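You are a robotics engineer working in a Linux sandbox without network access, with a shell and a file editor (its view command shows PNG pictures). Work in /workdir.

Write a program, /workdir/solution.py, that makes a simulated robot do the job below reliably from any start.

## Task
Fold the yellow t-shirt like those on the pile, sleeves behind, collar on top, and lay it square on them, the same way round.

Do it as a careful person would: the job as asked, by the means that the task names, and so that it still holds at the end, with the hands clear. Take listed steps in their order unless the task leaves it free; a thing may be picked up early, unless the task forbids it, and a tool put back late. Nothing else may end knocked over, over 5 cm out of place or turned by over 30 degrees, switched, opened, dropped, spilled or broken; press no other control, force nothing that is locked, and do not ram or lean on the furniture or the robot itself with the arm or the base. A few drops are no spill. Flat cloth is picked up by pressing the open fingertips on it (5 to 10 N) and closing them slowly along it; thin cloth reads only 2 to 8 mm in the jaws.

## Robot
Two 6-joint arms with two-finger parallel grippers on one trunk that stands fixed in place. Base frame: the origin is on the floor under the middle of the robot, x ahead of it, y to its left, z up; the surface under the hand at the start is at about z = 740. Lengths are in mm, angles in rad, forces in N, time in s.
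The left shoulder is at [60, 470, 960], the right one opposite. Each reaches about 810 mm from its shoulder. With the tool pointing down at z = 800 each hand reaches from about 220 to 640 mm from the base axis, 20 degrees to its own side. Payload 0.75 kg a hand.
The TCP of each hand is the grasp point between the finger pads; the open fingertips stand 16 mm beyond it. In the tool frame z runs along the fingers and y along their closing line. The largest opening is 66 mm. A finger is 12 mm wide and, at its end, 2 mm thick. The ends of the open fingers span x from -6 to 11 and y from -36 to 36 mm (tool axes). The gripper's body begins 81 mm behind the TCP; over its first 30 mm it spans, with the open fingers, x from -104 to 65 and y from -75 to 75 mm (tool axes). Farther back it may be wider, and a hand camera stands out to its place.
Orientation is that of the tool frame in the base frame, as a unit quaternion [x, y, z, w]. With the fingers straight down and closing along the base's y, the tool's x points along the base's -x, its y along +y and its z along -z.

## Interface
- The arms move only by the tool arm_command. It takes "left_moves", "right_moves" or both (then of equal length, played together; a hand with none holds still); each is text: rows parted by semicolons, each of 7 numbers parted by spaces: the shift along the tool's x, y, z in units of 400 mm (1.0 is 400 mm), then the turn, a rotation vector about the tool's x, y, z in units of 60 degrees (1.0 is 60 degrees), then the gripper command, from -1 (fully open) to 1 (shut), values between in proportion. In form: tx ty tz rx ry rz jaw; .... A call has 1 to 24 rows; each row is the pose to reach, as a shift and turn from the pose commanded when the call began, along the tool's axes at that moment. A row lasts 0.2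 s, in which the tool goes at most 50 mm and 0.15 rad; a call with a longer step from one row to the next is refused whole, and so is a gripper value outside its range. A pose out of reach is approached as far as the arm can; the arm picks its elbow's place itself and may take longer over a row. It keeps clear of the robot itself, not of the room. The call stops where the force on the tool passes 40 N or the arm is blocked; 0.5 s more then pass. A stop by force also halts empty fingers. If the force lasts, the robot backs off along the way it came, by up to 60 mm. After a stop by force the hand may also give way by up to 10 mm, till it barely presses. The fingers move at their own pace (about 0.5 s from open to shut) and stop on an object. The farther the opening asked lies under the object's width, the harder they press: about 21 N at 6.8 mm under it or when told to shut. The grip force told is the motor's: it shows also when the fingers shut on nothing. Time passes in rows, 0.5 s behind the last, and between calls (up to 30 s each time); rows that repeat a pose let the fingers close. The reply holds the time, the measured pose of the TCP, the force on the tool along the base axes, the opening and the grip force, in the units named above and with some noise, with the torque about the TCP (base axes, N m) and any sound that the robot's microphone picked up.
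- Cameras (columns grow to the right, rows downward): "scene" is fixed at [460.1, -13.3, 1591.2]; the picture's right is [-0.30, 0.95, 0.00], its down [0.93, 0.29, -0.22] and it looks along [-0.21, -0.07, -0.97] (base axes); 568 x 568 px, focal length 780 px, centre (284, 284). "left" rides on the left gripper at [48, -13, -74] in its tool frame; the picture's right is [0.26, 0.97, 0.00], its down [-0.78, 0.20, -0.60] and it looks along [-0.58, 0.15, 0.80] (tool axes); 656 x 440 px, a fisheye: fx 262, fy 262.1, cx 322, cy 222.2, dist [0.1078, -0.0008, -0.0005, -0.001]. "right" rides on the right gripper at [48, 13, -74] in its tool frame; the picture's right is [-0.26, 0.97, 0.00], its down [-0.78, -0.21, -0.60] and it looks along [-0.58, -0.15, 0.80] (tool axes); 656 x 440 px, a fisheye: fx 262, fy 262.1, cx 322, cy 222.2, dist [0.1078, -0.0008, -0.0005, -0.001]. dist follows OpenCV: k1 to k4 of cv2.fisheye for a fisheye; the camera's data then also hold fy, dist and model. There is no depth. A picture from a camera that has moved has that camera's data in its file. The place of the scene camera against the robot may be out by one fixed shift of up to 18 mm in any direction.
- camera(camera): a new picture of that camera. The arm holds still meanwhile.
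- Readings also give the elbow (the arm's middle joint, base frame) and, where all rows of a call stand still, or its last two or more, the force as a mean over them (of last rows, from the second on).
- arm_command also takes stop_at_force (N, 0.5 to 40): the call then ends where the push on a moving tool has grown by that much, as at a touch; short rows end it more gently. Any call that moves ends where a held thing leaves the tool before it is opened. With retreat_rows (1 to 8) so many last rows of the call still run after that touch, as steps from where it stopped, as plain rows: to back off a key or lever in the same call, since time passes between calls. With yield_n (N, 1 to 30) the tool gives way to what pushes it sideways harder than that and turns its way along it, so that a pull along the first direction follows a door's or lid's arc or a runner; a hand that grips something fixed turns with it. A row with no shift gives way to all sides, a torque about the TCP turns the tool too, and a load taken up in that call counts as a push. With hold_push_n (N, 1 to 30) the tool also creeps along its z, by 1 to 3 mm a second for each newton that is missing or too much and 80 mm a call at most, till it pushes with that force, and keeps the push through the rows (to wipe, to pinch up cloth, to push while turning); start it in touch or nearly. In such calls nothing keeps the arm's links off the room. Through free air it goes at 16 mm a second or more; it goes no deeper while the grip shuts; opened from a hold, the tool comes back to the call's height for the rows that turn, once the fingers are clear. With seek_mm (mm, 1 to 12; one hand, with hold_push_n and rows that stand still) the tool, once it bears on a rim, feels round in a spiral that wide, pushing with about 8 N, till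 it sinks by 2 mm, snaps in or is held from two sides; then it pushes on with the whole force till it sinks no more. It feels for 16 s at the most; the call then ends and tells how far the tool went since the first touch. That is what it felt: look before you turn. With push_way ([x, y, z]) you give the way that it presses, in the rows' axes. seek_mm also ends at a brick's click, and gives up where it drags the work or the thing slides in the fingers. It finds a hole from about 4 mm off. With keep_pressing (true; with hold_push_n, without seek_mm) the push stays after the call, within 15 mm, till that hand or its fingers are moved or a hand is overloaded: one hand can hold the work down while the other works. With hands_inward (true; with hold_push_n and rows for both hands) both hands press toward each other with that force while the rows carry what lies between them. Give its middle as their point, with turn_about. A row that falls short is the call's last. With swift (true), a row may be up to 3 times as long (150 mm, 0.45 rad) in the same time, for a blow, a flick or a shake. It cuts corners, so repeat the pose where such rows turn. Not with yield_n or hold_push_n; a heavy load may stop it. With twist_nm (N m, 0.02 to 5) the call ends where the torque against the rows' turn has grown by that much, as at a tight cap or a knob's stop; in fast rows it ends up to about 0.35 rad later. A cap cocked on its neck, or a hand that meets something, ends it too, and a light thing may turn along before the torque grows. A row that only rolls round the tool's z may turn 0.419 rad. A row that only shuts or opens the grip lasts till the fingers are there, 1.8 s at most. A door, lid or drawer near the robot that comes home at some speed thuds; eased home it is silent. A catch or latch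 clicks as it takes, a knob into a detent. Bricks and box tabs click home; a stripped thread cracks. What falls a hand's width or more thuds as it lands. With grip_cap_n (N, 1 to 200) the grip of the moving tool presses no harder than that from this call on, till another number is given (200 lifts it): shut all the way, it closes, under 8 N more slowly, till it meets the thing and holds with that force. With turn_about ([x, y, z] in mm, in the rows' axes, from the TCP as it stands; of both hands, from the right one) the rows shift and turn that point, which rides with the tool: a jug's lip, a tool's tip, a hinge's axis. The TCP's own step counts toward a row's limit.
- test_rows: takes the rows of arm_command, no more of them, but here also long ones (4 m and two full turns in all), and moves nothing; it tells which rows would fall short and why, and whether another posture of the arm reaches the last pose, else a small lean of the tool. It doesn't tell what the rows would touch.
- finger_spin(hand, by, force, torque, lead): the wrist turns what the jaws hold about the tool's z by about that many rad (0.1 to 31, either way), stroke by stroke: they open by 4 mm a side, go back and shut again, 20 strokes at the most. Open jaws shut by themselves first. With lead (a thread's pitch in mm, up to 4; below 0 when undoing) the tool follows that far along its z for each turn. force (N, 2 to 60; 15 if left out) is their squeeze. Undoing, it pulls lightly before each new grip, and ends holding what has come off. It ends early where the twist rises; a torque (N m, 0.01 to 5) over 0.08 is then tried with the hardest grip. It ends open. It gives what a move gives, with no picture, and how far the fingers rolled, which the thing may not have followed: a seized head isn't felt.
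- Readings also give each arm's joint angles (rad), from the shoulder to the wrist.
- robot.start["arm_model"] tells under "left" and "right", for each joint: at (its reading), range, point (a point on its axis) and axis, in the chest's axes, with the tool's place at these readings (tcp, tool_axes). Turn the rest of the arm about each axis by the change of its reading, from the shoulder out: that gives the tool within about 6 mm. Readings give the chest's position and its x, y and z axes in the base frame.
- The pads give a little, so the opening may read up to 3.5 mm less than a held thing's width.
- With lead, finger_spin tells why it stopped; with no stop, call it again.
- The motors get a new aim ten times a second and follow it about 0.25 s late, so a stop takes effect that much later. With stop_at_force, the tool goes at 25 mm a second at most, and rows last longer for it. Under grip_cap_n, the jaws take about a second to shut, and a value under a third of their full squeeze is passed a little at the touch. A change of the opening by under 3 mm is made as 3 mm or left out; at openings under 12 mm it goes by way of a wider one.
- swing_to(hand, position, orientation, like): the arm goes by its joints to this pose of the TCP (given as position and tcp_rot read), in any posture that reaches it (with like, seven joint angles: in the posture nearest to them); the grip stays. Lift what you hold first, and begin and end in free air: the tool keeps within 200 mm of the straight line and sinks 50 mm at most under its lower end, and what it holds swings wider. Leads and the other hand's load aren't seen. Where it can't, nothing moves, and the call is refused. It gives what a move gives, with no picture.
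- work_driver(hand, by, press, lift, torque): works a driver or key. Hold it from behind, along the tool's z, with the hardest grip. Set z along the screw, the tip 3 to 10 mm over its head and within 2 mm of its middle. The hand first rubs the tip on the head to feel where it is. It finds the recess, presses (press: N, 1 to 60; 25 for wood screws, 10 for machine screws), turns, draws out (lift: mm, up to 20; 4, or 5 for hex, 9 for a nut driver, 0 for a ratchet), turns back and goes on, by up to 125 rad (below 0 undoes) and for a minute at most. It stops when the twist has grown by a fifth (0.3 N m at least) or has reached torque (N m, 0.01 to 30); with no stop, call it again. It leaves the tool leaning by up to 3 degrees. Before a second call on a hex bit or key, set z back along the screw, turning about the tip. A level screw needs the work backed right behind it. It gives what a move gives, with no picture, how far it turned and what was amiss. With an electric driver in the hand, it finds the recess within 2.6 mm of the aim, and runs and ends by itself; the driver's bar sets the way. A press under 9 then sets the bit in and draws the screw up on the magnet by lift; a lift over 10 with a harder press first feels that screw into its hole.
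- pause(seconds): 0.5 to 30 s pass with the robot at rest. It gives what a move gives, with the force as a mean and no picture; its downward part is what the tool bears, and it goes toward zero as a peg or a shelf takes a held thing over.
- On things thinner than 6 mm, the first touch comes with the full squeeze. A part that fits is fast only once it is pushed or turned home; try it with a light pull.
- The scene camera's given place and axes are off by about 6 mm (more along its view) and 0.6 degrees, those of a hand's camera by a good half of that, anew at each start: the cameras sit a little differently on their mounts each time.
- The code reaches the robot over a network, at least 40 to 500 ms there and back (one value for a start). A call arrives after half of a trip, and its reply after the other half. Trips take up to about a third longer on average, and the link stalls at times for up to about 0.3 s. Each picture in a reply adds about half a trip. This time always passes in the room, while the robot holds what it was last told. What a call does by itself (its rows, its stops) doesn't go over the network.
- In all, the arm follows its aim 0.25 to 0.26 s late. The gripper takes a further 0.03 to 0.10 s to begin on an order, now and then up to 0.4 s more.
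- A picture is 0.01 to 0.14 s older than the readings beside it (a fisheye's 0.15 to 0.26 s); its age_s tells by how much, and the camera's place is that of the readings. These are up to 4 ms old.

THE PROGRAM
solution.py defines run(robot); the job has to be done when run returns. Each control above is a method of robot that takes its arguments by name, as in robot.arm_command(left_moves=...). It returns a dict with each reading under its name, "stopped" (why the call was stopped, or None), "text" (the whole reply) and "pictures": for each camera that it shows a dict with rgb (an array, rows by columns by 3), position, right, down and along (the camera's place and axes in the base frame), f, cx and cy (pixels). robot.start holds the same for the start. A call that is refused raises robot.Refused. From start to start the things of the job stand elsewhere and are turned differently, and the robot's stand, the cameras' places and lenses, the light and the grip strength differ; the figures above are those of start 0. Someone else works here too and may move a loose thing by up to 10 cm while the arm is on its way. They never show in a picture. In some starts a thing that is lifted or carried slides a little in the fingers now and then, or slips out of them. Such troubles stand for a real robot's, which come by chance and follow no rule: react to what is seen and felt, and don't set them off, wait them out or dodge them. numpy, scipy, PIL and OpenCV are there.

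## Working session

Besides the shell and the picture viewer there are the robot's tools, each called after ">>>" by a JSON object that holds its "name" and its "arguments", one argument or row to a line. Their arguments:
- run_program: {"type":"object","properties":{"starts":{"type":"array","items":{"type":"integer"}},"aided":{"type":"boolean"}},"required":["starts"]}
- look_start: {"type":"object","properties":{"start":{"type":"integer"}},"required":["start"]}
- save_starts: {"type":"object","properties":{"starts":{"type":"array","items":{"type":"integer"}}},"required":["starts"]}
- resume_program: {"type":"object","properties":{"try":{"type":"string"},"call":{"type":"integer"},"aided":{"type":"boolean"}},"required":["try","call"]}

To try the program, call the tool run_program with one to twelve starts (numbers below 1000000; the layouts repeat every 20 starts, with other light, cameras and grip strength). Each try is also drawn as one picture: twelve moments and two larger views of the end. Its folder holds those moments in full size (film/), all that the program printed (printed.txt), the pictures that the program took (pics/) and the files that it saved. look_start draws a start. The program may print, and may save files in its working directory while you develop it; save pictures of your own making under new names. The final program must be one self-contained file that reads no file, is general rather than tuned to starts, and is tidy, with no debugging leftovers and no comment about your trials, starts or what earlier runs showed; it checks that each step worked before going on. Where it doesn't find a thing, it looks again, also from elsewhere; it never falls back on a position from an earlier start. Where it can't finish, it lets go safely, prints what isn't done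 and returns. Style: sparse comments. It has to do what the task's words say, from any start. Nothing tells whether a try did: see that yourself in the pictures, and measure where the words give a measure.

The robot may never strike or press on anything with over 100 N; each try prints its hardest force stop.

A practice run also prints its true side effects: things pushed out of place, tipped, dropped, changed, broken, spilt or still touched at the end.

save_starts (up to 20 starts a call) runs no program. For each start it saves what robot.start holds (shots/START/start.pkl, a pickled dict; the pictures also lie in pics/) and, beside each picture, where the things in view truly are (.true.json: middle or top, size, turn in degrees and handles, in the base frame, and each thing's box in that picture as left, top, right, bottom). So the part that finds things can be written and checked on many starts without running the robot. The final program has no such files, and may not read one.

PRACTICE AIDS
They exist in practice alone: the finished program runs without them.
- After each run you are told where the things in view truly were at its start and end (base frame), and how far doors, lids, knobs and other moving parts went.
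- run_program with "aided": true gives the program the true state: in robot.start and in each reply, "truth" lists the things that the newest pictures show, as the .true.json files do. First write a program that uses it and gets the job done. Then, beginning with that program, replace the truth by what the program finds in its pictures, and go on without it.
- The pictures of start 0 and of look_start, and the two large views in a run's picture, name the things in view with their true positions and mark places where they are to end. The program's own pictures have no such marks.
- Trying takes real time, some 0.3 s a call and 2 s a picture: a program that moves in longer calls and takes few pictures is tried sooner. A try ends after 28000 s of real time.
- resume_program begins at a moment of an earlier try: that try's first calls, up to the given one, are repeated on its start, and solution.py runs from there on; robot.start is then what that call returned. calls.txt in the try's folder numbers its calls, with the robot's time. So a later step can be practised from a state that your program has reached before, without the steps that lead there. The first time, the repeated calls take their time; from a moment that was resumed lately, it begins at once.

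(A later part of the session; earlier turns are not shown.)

View /workdir/v/m.png

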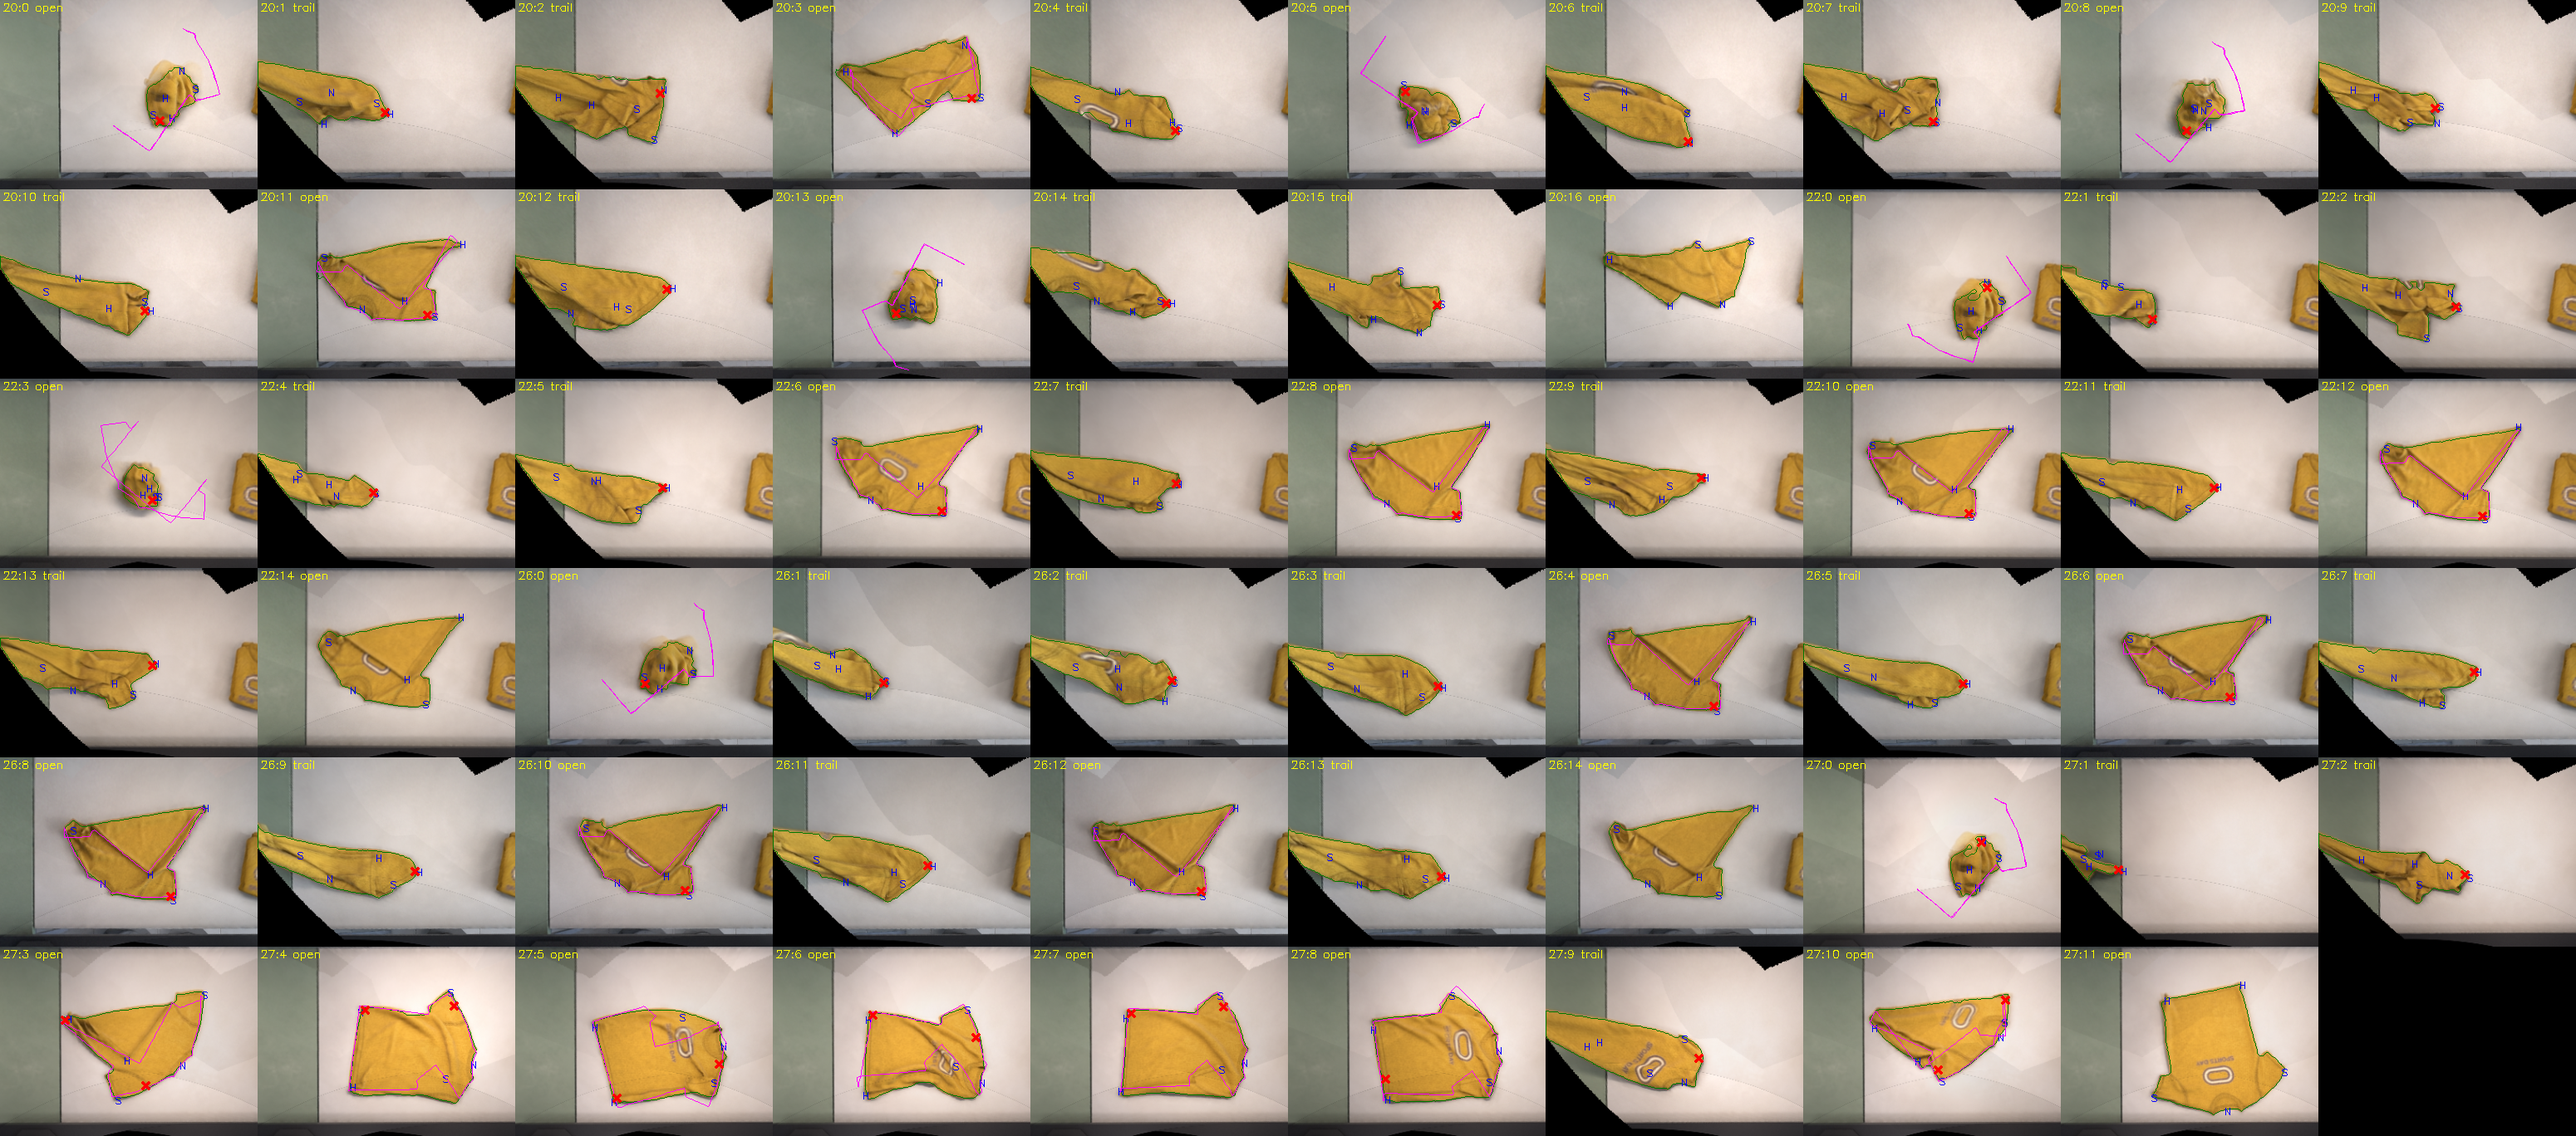

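```bash
cd /workdir && python recs.py 048 24,28,30,32 all 10 0.95; cp v/m.png v/m1.png; python recs.py 048 33,37,38,39 all 10 0.95; grep -H "VARIANT" runs/048_*/log.txt | cut -c10-16,25- | tr '\n' ' '; grep -H "flat?\|half?\|packet\|FAULT\|edge " runs/048_*/log.txt | cut -c15-16,25-170
```

```text
77
62
start20:VARIANT 1 start22:VARIANT 0 start24:VARIANT 0 start26:VARIANT 0 start27:VARIANT 0 start28:VARIANT 0 start30:VARIANT 0 start32:VARIANT 1 start33:VARIANT 1 start37:VARIANT 1 start38:VARIANT 1 start39:VARIANT 1 22:   edge 0.014
24:   edge 0.012
24:   flat? -130 across -163 130 sleeves -255 272 hem [-209. -120.  -18.] top [210. 233. 219.]
24:   edge 0.029
24:   edge 0.029
24:   flat? -91 across -153 171 sleeves -154 272 hem [-214. -228. -224.] top [212. 234. 215.]
24:   edge 0.018
24:   half? -48 back [ -88.  -95. -100.] front [141. 155. 140.] near [-159. -176. -179.] far [176. 195. 183.]
24:   edge 0.015
24:   half? -48 back [ -89.  -95. -100.] front [140. 155. 142.] near [-158. -176. -177.] far [176. 195. 183.]
24:   edge 0.010
24:   packet: ring [-30.  -1.] -7 collar [105.   1.] box [-122. -113.] [135.  95.]
24:   FAULT 2
24:   edge 0.009
24:   packet: ring [-18.   6.] -1 collar [118.   7.] box [-121. -102.] [150. 101.]
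24:   FAULT 17
27:   edge 0.037
27:   flat? -90 across -210 129 sleeves -190 111 hem [-221. -250. -217.] top [220. 218. 125.]
27:   edge 0.082
27:   flat? -86 across -201 159 sleeves -198 170 hem [-242. -256. -259.] top [206. 206. 171.]
27:   edge 0.011
27:   flat? -122 across -252 14 sleeves -257 91 hem [-148.  -19.  132.] top [212. 236. 206.]
27:   edge 0.023
27:   flat? -172 across -184 157 sleeves -259 246 hem [-238. -245. -251.] top [197. 217. 213.]
30:   edge 0.036
30:   edge 0.036
30:   flat? -89 across -160 173 sleeves -172 231 hem [-200. -192. -241.] top [205. 222. 203.]
30:   edge 0.067
30:   edge 0.067
32:   edge 0.018
32:   flat? -124 across -266 -15 sleeves -268 83 hem [-109.   15.  129.] top [203. 228. 183.]
32:   edge 0.020
32:   edge 0.020
32:   flat? -96 across -157 197 sleeves -163 234 hem [-233. -248. -250.] top [204. 200. 191.]
33:   edge 0.010
33:   edge 0.010
33:   flat? -83 across -78 232 sleeves -87 241 hem [   0. -265. -251.] top [  0. 177. 197.]
37:   edge 0.070
37:   edge 0.015
39:   edge 0.014
```

View /workdir/v/m1.png

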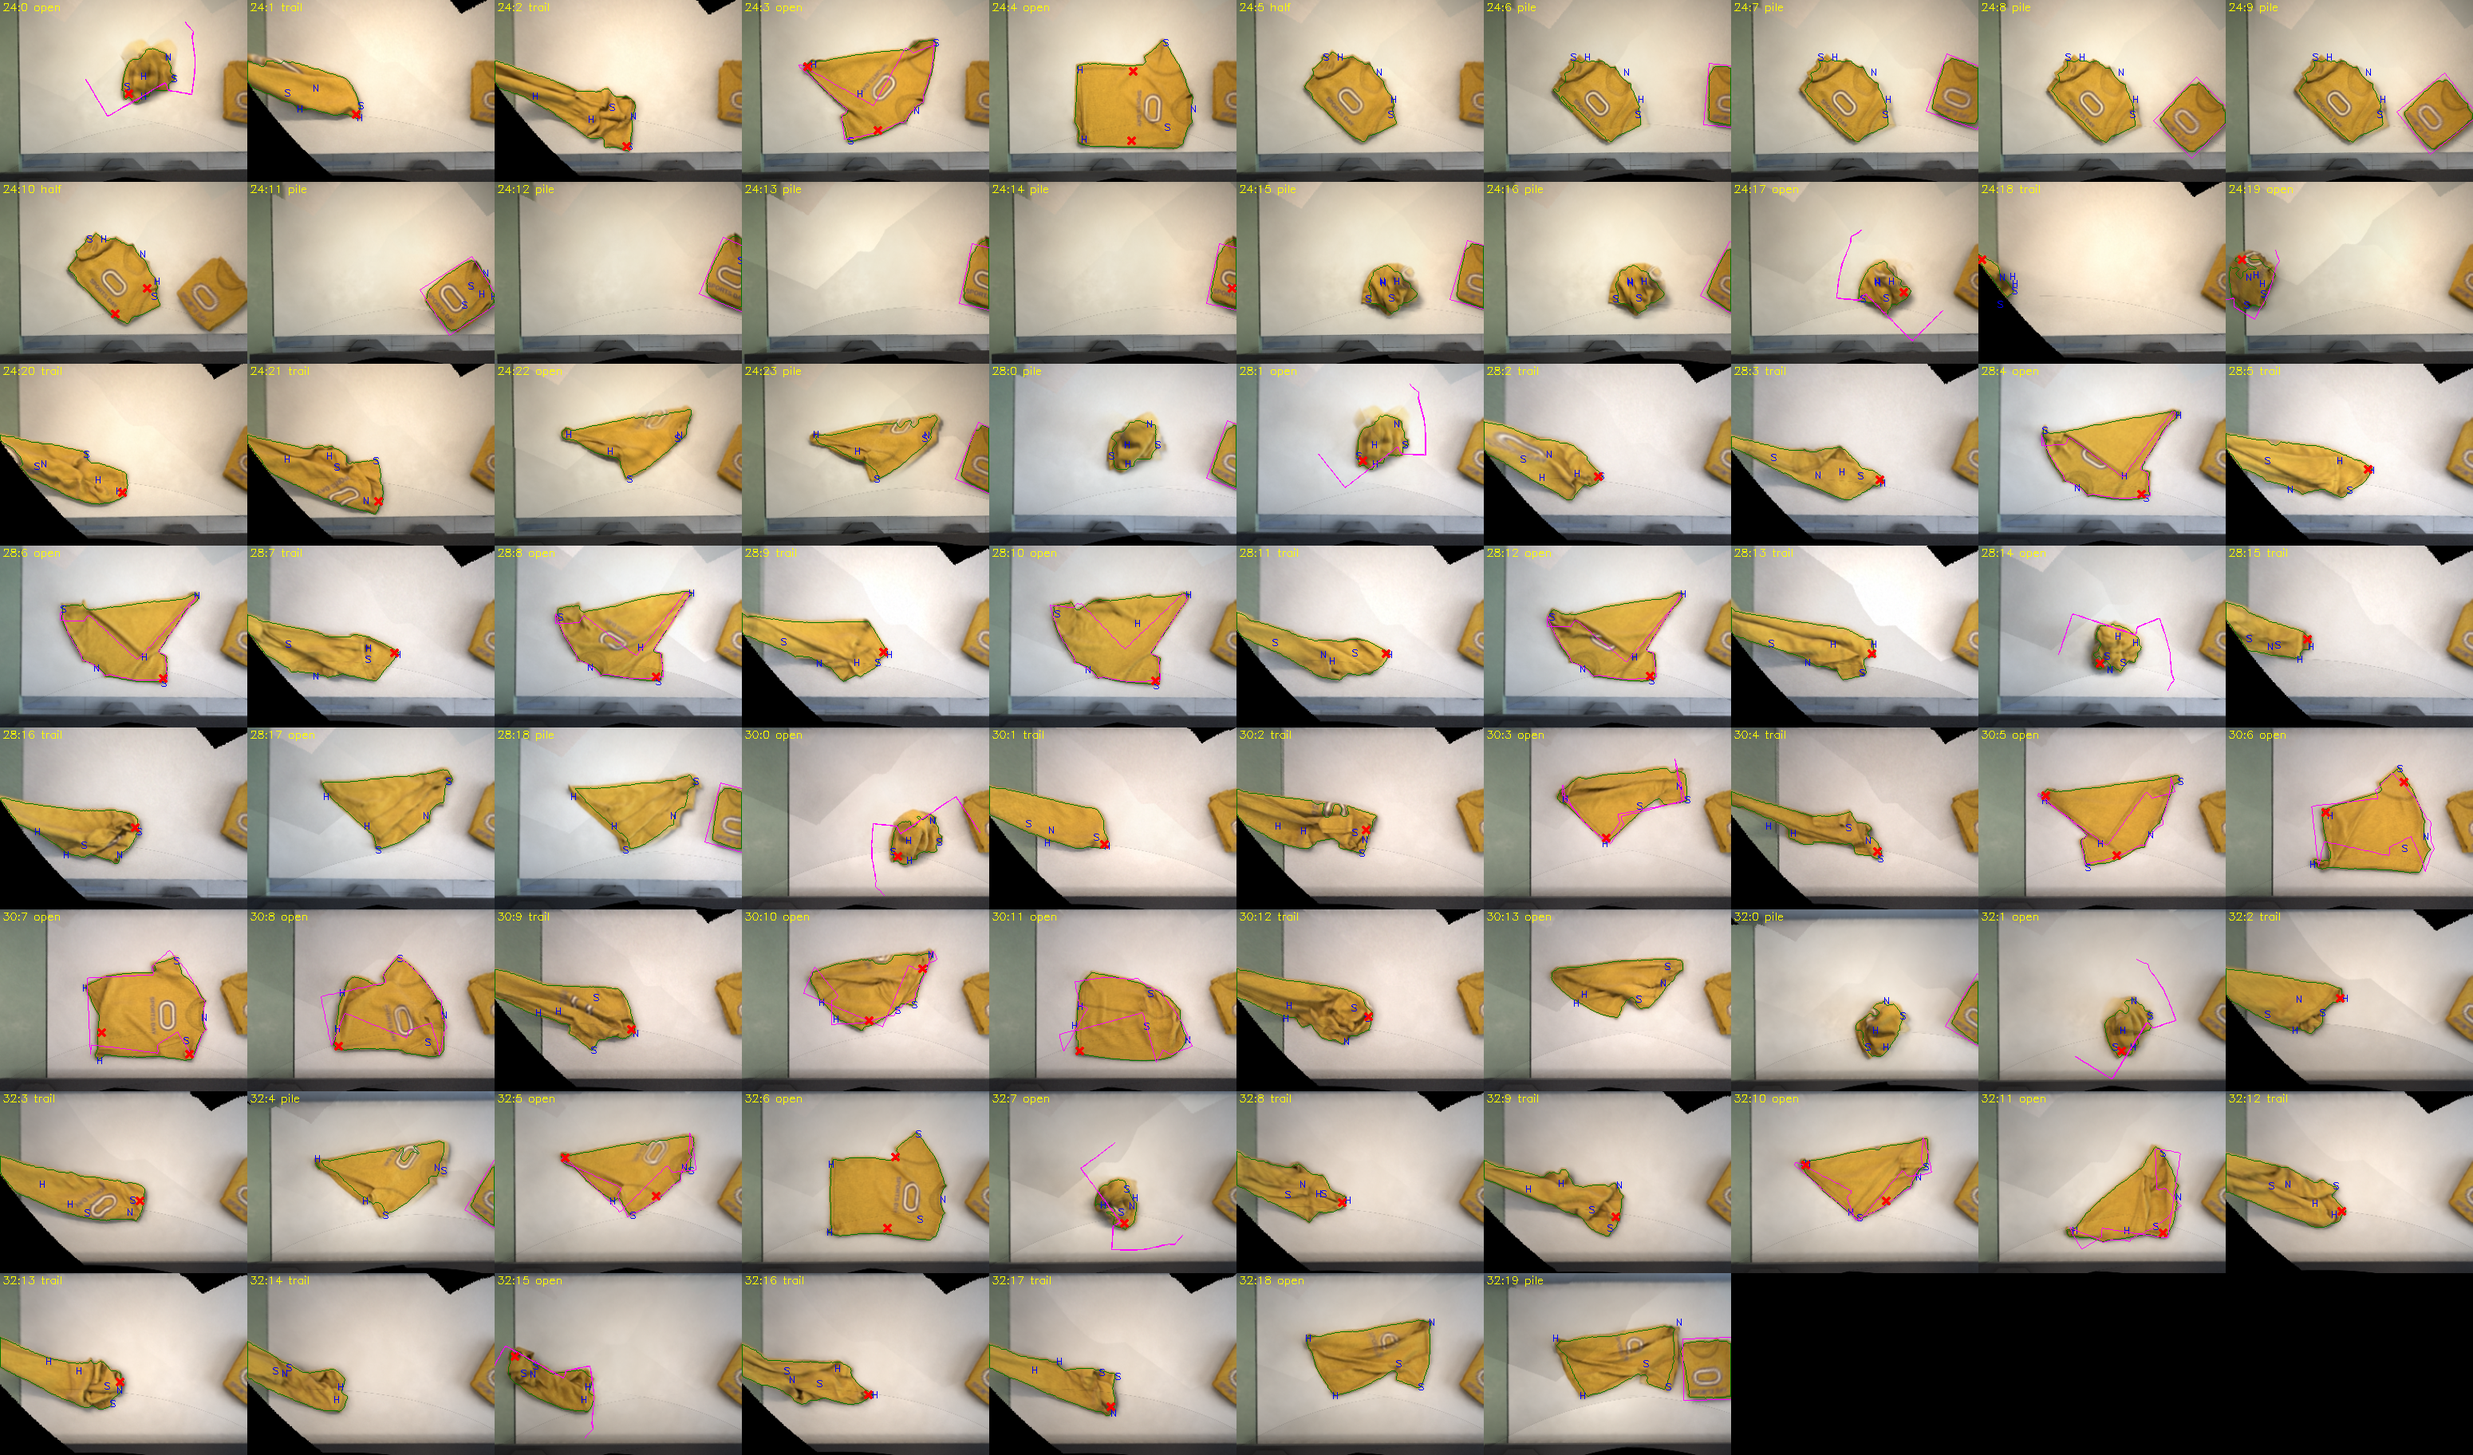

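View /workdir/v/m.png

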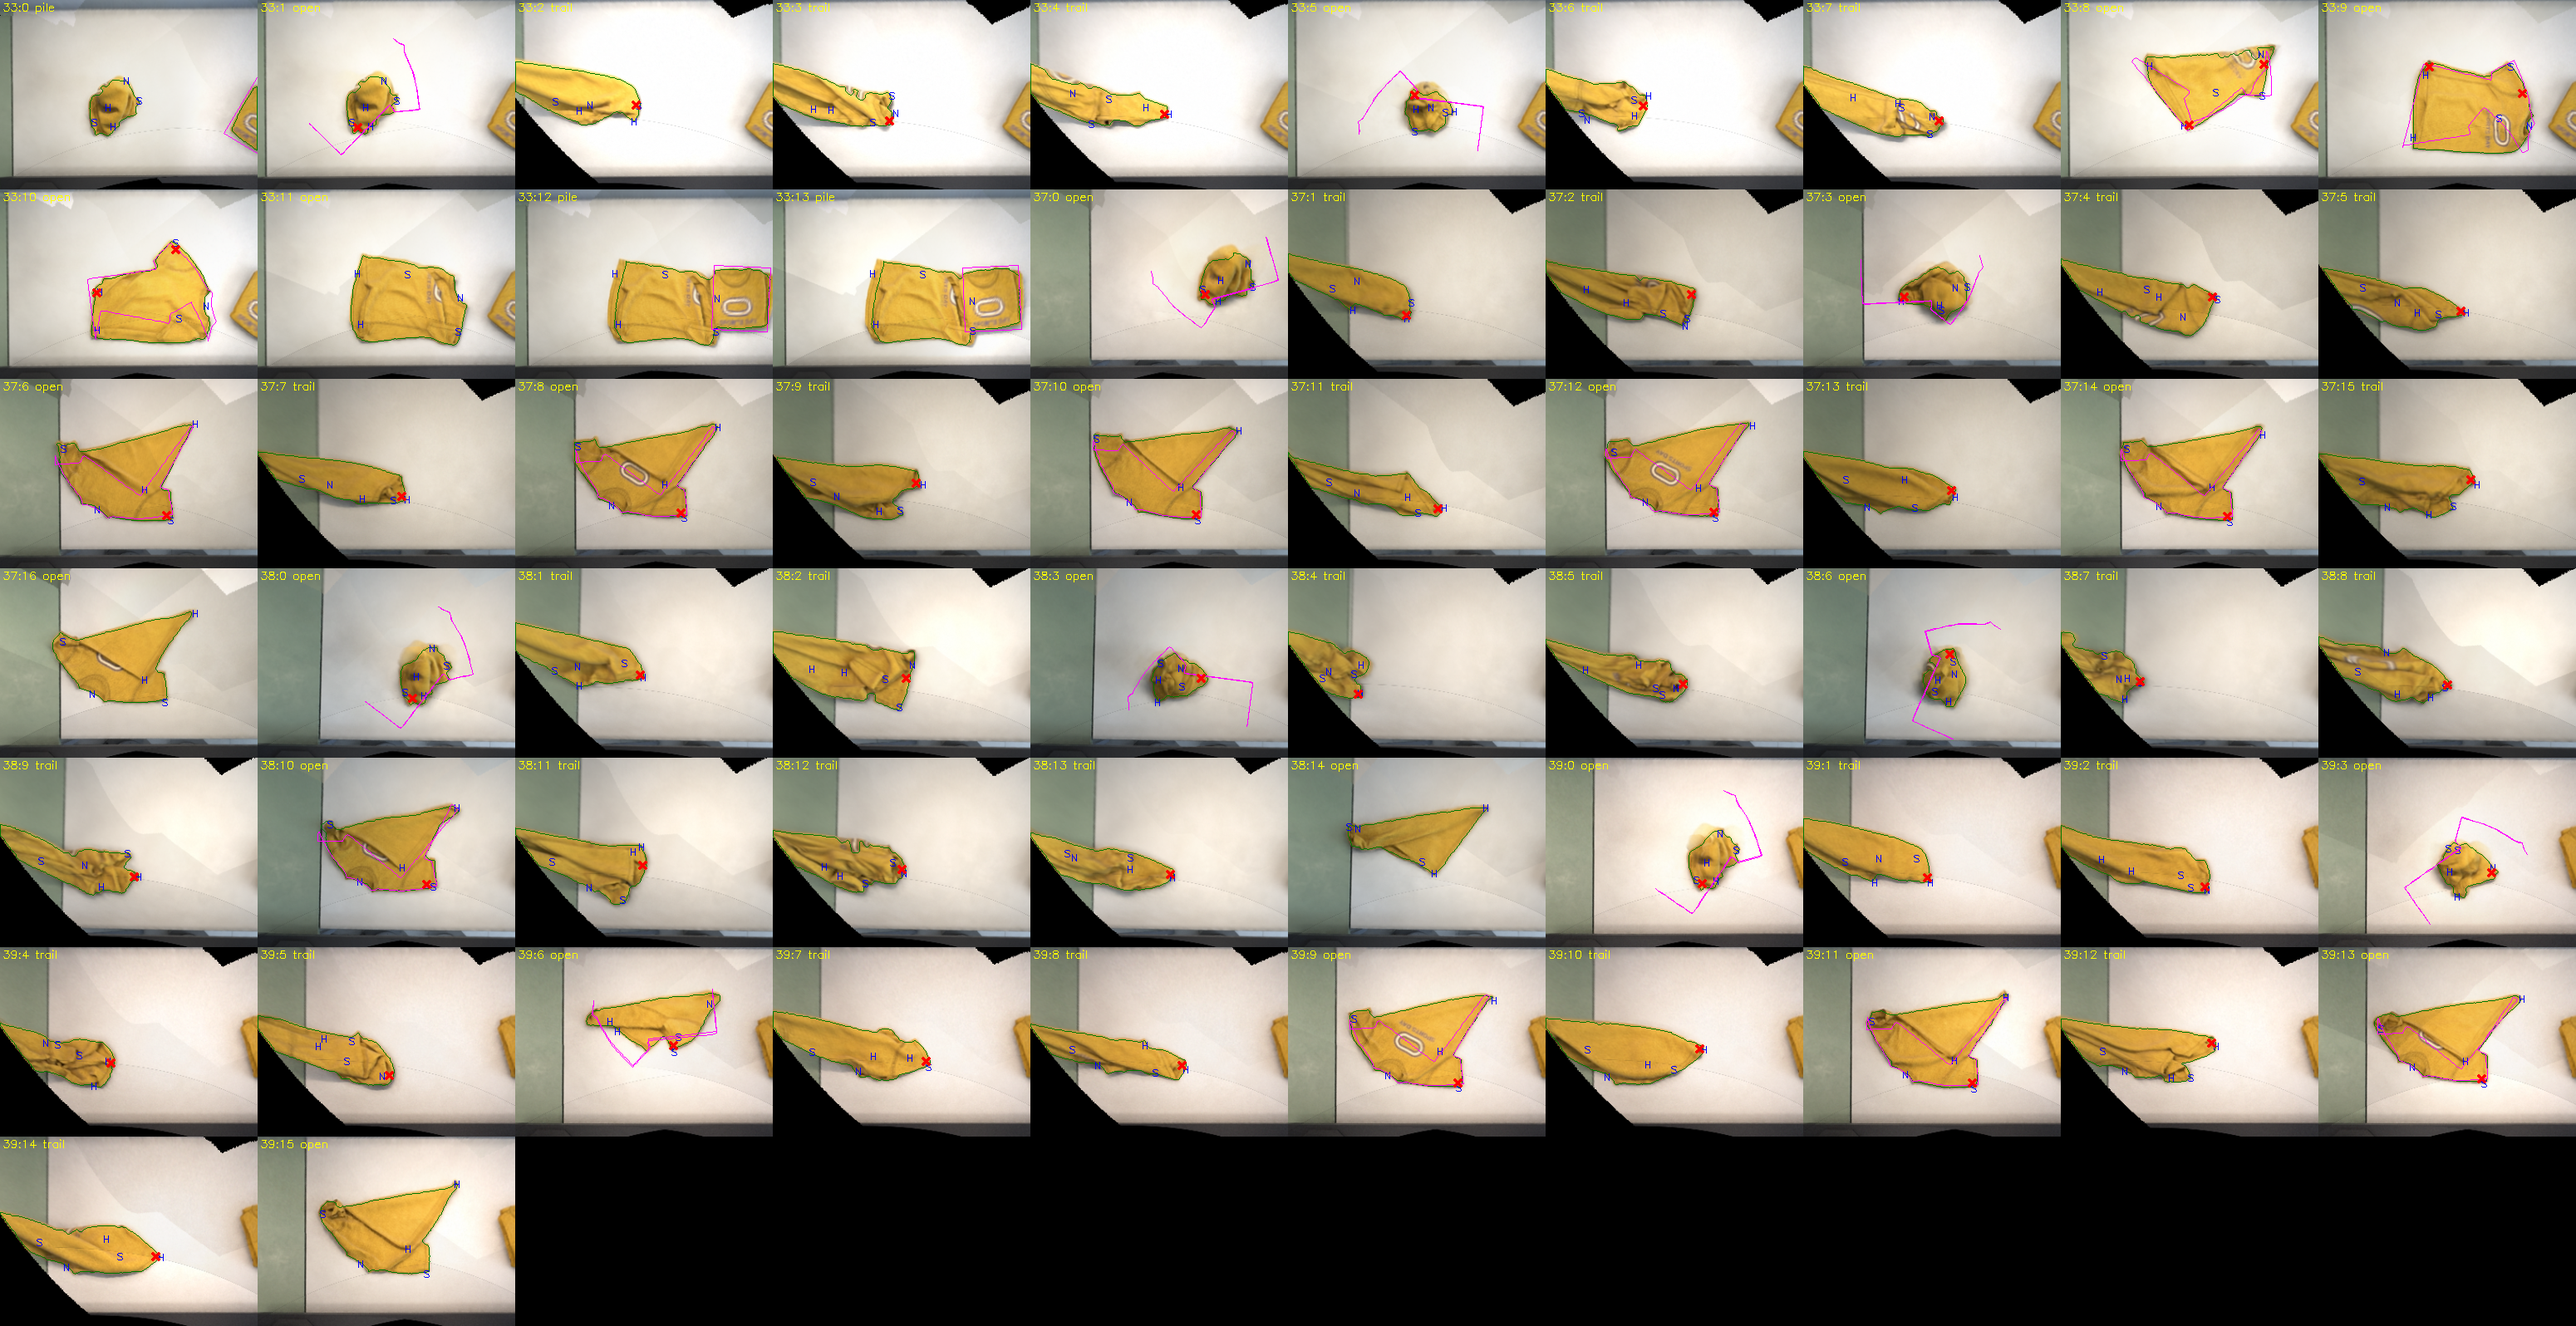

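```bash
cd /workdir && wc -l src/*.py && cat src/a_base.py src/c_arms.py
```

```text
  117 src/a_base.py
  144 src/b_cam.py
  144 src/c_arms.py
  124 src/d_map.py
  120 src/e_shape.py
  161 src/f_hands.py
  164 src/g_pile.py
  342 src/h_job.py
 1316 total
"""Open a crumpled t-shirt, fold it and lay it on the pile."""
import cv2
import numpy as np
from scipy import ndimage, optimize
from scipy.spatial.transform import Rotation as Rot

HANDS = ('left', 'right')
SIDE = {'left': 1.0, 'right': -1.0}
OTHER = {'left': 'right', 'right': 'left'}
OPEN, SHUT = -1.0, 1.0
TABLE = 740.0
TIP = 16.0
UP = np.array([0.0, 0.0, 1.0])


def vec(*a):
    return np.array(a, float)


def norm(v):
    return np.linalg.norm(v, axis=-1)


def unit(v):
    return np.asarray(v, float) / (norm(v) + 1e-12)


def polar(degrees):
    return np.stack([np.cos(np.radians(degrees)), np.sin(np.radians(degrees))], -1)


def frame(degrees):
    return np.array([polar(degrees), polar(degrees + 90)])


def bearing(v):
    return np.degrees(np.arctan2(v[1], v[0]))


def wrap(degrees, period=360.0):
    return (degrees + period / 2) % period - period / 2


def at(xy, z):
    return vec(xy[0], xy[1], z)


def over(value, limit):
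    return np.maximum(value - limit, 0.0)


class Pose:
    """A place on the table and a bearing, or an array of them."""

    def __init__(self, middle, angle):
        self.middle, self.angle = middle, angle

    def place(self, ahead, aside):
        return self.middle + np.asarray(ahead)[..., None] * polar(self.angle) + np.asarray(aside)[..., None] * polar(self.angle + 90)

    def own(self, pts):
        return (pts - self.middle) @ frame(self.angle).T


# ---------------------------------------------------------------- the arms' geometry

def aim(yaw=0.0, tilt=0.0, spin=0.0):
    """Fingers down, leaned by tilt toward the bearing yaw, then spun about themselves (degrees)."""
    return Rot.from_euler('ZYZ', [yaw, 180.0 - tilt, -spin], degrees=True)


def shoulder(h):
    return vec(60.0, 470.0 * SIDE[h], 960.0)


def heading(h, p):
    return bearing(np.asarray(p)[:2] - shoulder(h)[:2])


def arm_angles(w):
    """Angles of upper arm and forearm from the vertical, for a wrist at w from the shoulder."""
    d = norm(w)
    upper = np.arctan2(norm(w[..., :2]), w[..., 2]) - np.arccos(np.clip((d * d + 3575.0) / (611.8 * d), -1, 1))
    return upper, upper + np.arccos(np.clip((d * d - 183575.0) / 183540.0, -1, 1))


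def reaches(h, p, z, dare=0.0):
    """Whether the arm gets its TCP to p with the fingers along z (one direction or many), its wrist bent down."""
    w = p - 200.0 * z - shoulder(h)
    upper, fore = arm_angles(w)
    out = (w[..., :2] * z[..., :2]).sum(-1) / norm(w[..., :2])
    along, below = out * np.sin(fore) + z[..., 2] * np.cos(fore), out * np.cos(fore) - z[..., 2] * np.sin(fore)
    return (norm(w) > 130.0) & (norm(w) < 590.0 + 5 * dare) & (upper < 1.38 + 0.03 * dare) & (along > -0.5) & (below > 0.24 - 0.06 * dare)


def leaned(h, p, r, dare=0.0):
    """The reachable pose nearest (p, r): the fingers lean as little as will do, then the hand draws in."""
    out = at(polar(heading(h, p)), 0.0)
    turns = Rot.from_rotvec(np.radians(sorted(np.arange(-50.0, 130.0, 0.5), key=abs))[:, None] * np.cross(out, UP))
    fingers = turns.apply(r.as_matrix()[:, 2])
    for back in np.arange(0.0, 400.0, 2.0):
        ok = reaches(h, p - back * out, fingers, dare)
        if ok.any():
            return p - back * out, turns[int(np.argmax(ok))] * r
    return p, r


def jacobian(h, p, r):
    """Shift of the TCP and turn of the tool (6 x 6) for a radian of each joint."""
    z, s = r.as_matrix()[:, 2], shoulder(h)
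    wrist = p - 200.0 * z
    upper, fore = arm_angles(wrist - s)
    out = at(polar(heading(h, wrist)), 0.0)
    elbow = s + 305.9 * (np.sin(upper) * out + np.cos(upper) * UP)
    side, forearm = np.cross(UP, out), np.sin(fore) * out + np.cos(fore) * UP
    axes = np.array([UP, side, side, forearm, unit(np.cross(forearm, z)), z])
    return np.hstack([np.cross(axes, p - np.array([s, s, elbow, wrist, wrist, wrist])), axes]).T


# ---------------------------------------------------------------- moving

class Trouble(Exception):
    """A step did not work out."""


class Arms:
    """Moves both hands along true poses, allowing for the calibrated joint offsets."""

    def __init__(self, robot):
        self.robot, self.now = robot, robot.start
        self.error = {h: np.zeros(12) for h in HANDS}
        self.sent = {h: self.read(h) for h in HANDS}
        self.wish = dict(self.sent)
        self.jaw = {h: OPEN if self.width(h) > 30 else SHUT for h in HANDS}

    def read(self, h):
        return vec(*self.now[h + '_position']), Rot.from_quat(self.now[h + '_tcp_rot'])

    def true(self, h):
        p, r = self.read(h)
        shift, turn = np.split(jacobian(h, p, r) @ self.error[h][:6], 2)
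        return p + shift, Rot.from_rotvec(turn) * r

    def tip(self, h):
        p, r = self.true(h)
        return p + r.apply(TIP * UP)

    def width(self, h):
        return self.now[h + '_grip_width']

    def holds(self, h):
        return self.jaw[h] == SHUT and self.width(h) > 0.7

    def lag(self, h):
        return self.sent[h][0] - self.read(h)[0]

    def stay(self, h):
        """After a stop or a swing, the next rows count from where the hand was read."""
        self.sent[h], self.wish[h] = self.read(h), (self.tip(h), self.true(h)[1])

    def order(self, h, tip, r):
        """The pose to command so that the fingertips come to tip, or as near as they can."""
        lean = r
        for _ in range(2):
            p, lean = leaned(h, tip - lean.apply(TIP * UP), r)
        shift, turn = np.split(jacobian(h, p, lean) @ self.error[h][:6], 2)
        return leaned(h, p - shift, Rot.from_rotvec(-turn) * lean, 1.0)

    def plan(self, ways, step):
        """Rows for ways of equal length; a way's points are (fingertips' place, orientation, jaw), None for unchanged."""
        wish = {h: (self.wish[h][0], self.wish[h][1], self.jaw[h]) for h in ways}
        last = {h: (*self.sent[h], self.jaw[h]) for h in ways}
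        rows = []
        for points in zip(*ways.values()):
            to = {h: tuple(old if new is None else new for new, old in zip((*point, None, None, None), wish[h]))
                  for h, point in zip(ways, points)}
            for mid in between(wish, to, step, 0.13):
                mid = {h: (*self.order(h, p, r), jaw) for h, (p, r, jaw) in mid.items()}
                rows += between(last, mid, 49.0, 0.148)
                last = mid
            wish = to
        return rows, wish

    def play(self, rows, **options):
        """Send rows; False if a call was stopped or fell short."""
        for first in range(0, len(rows), 24):
            part, moves = rows[first:first + 24], {}
            for h in part[0]:
                p0, r0 = self.sent[h]
                numbers = [(*r0.inv().apply(p - p0) / 400, *(r0.inv() * r).as_rotvec() * 3 / np.pi, jaw) for p, r, jaw in (row[h] for row in part)]
                moves[h + '_moves'] = ';'.join(' '.join(f'{n:.5f}' for n in row) for row in numbers)
            self.now = self.robot.arm_command(**moves, **options)
            note_reply(self)  #dev
            if self.now['stopped'] or any('out of reach' in key and value for key, value in self.now.items()):
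                for h in part[0]:
                    self.stay(h)
                return False
            for h, (p, r, self.jaw[h]) in part[-1].items():
                self.sent[h] = (p, r)
            note_sent(self)  #dev
        return True

    def go(self, ways, step=45.0, rest=0, **options):
        ways = {h: way if isinstance(way, list) else [way] for h, way in ways.items()}
        rows, wish = self.plan(ways, step)
        if not self.play(rows + rows[-1:] * rest, **options):
            return False
        self.wish.update({h: wish[h][:2] for h in ways})
        return True

    def must(self, ways, step=45.0, rest=0):
        """Like go; where an arm fell short it heads for the way's end once more."""
        if self.go(ways, step, rest):
            return
        ends = {h: [None] * 3 for h in ways}
        for h, way in ways.items():
            for point in way if isinstance(way, list) else [way]:
                ends[h] = [old if new is None else new for new, old in zip((*point, None, None, None), ends[h])]
        if self.now['stopped'] or not self.go({h: tuple(end) for h, end in ends.items()}, step, rest):
            raise Trouble(self.now['stopped'] or 'an arm did not get to its place')

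    def rest(self, h, tip, r):
        """Swing a hand to a place in a posture like the first one, which also unwinds its wrist."""
        p, q = self.order(h, tip, r)
        try:
            self.now = self.robot.swing_to(hand=h, position=p.tolist(), orientation=q.as_quat().tolist(), like=list(self.robot.start[h + '_joint angles']))
        except self.robot.Refused as why:
            log('   SWING REFUSED', why)  #dev
            self.go({h: (tip, r)})
            return
        log('   SWING', self.now['text'][-300:].replace('\n', ' | '))  #dev
        self.stay(h)

    def view(self, h):
        pic = self.robot.camera(camera=h)['pictures'][h]
        return View(pic, h, self.read(h)).correct(self.error[h])


def between(a, b, step, turn):
    """Even steps from the hands' poses a to their poses b."""
    turns = {h: (a[h][1].inv() * b[h][1]).as_rotvec() for h in a}
    n = max(1, int(np.ceil(max(max(norm(b[h][0] - a[h][0]) / step, norm(turns[h]) / turn) for h in a))))
    return [{h: (a[h][0] + (b[h][0] - a[h][0]) * s, a[h][1] * Rot.from_rotvec(turns[h] * s), b[h][2]) for h in a}
            for s in np.arange(1, n + 1) / n]


def jaw_for(opening):
    return 1.0 - opening / 33.0


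def grip_pose(h, tip, facing=None, most=42.0):
    """An orientation for pinching at tip with both fingertips level, facing (square to the closing line) as near as can be."""
    ahead = heading(h, tip)
    off = 0.0 if facing is None else wrap(facing - ahead, 180.0)
    for share in (1.0, 0.8, 0.6, 0.4, 0.2, 0.0):
        for tilt in np.arange(0.0, most + 1, 3.0):
            r = aim(ahead + off * share, tilt)
            z = r.apply(UP)
            if all(reaches(h, tip - TIP * z + dz * UP, z) for dz in (-12.0, 40.0)):
                return r
    return None
```

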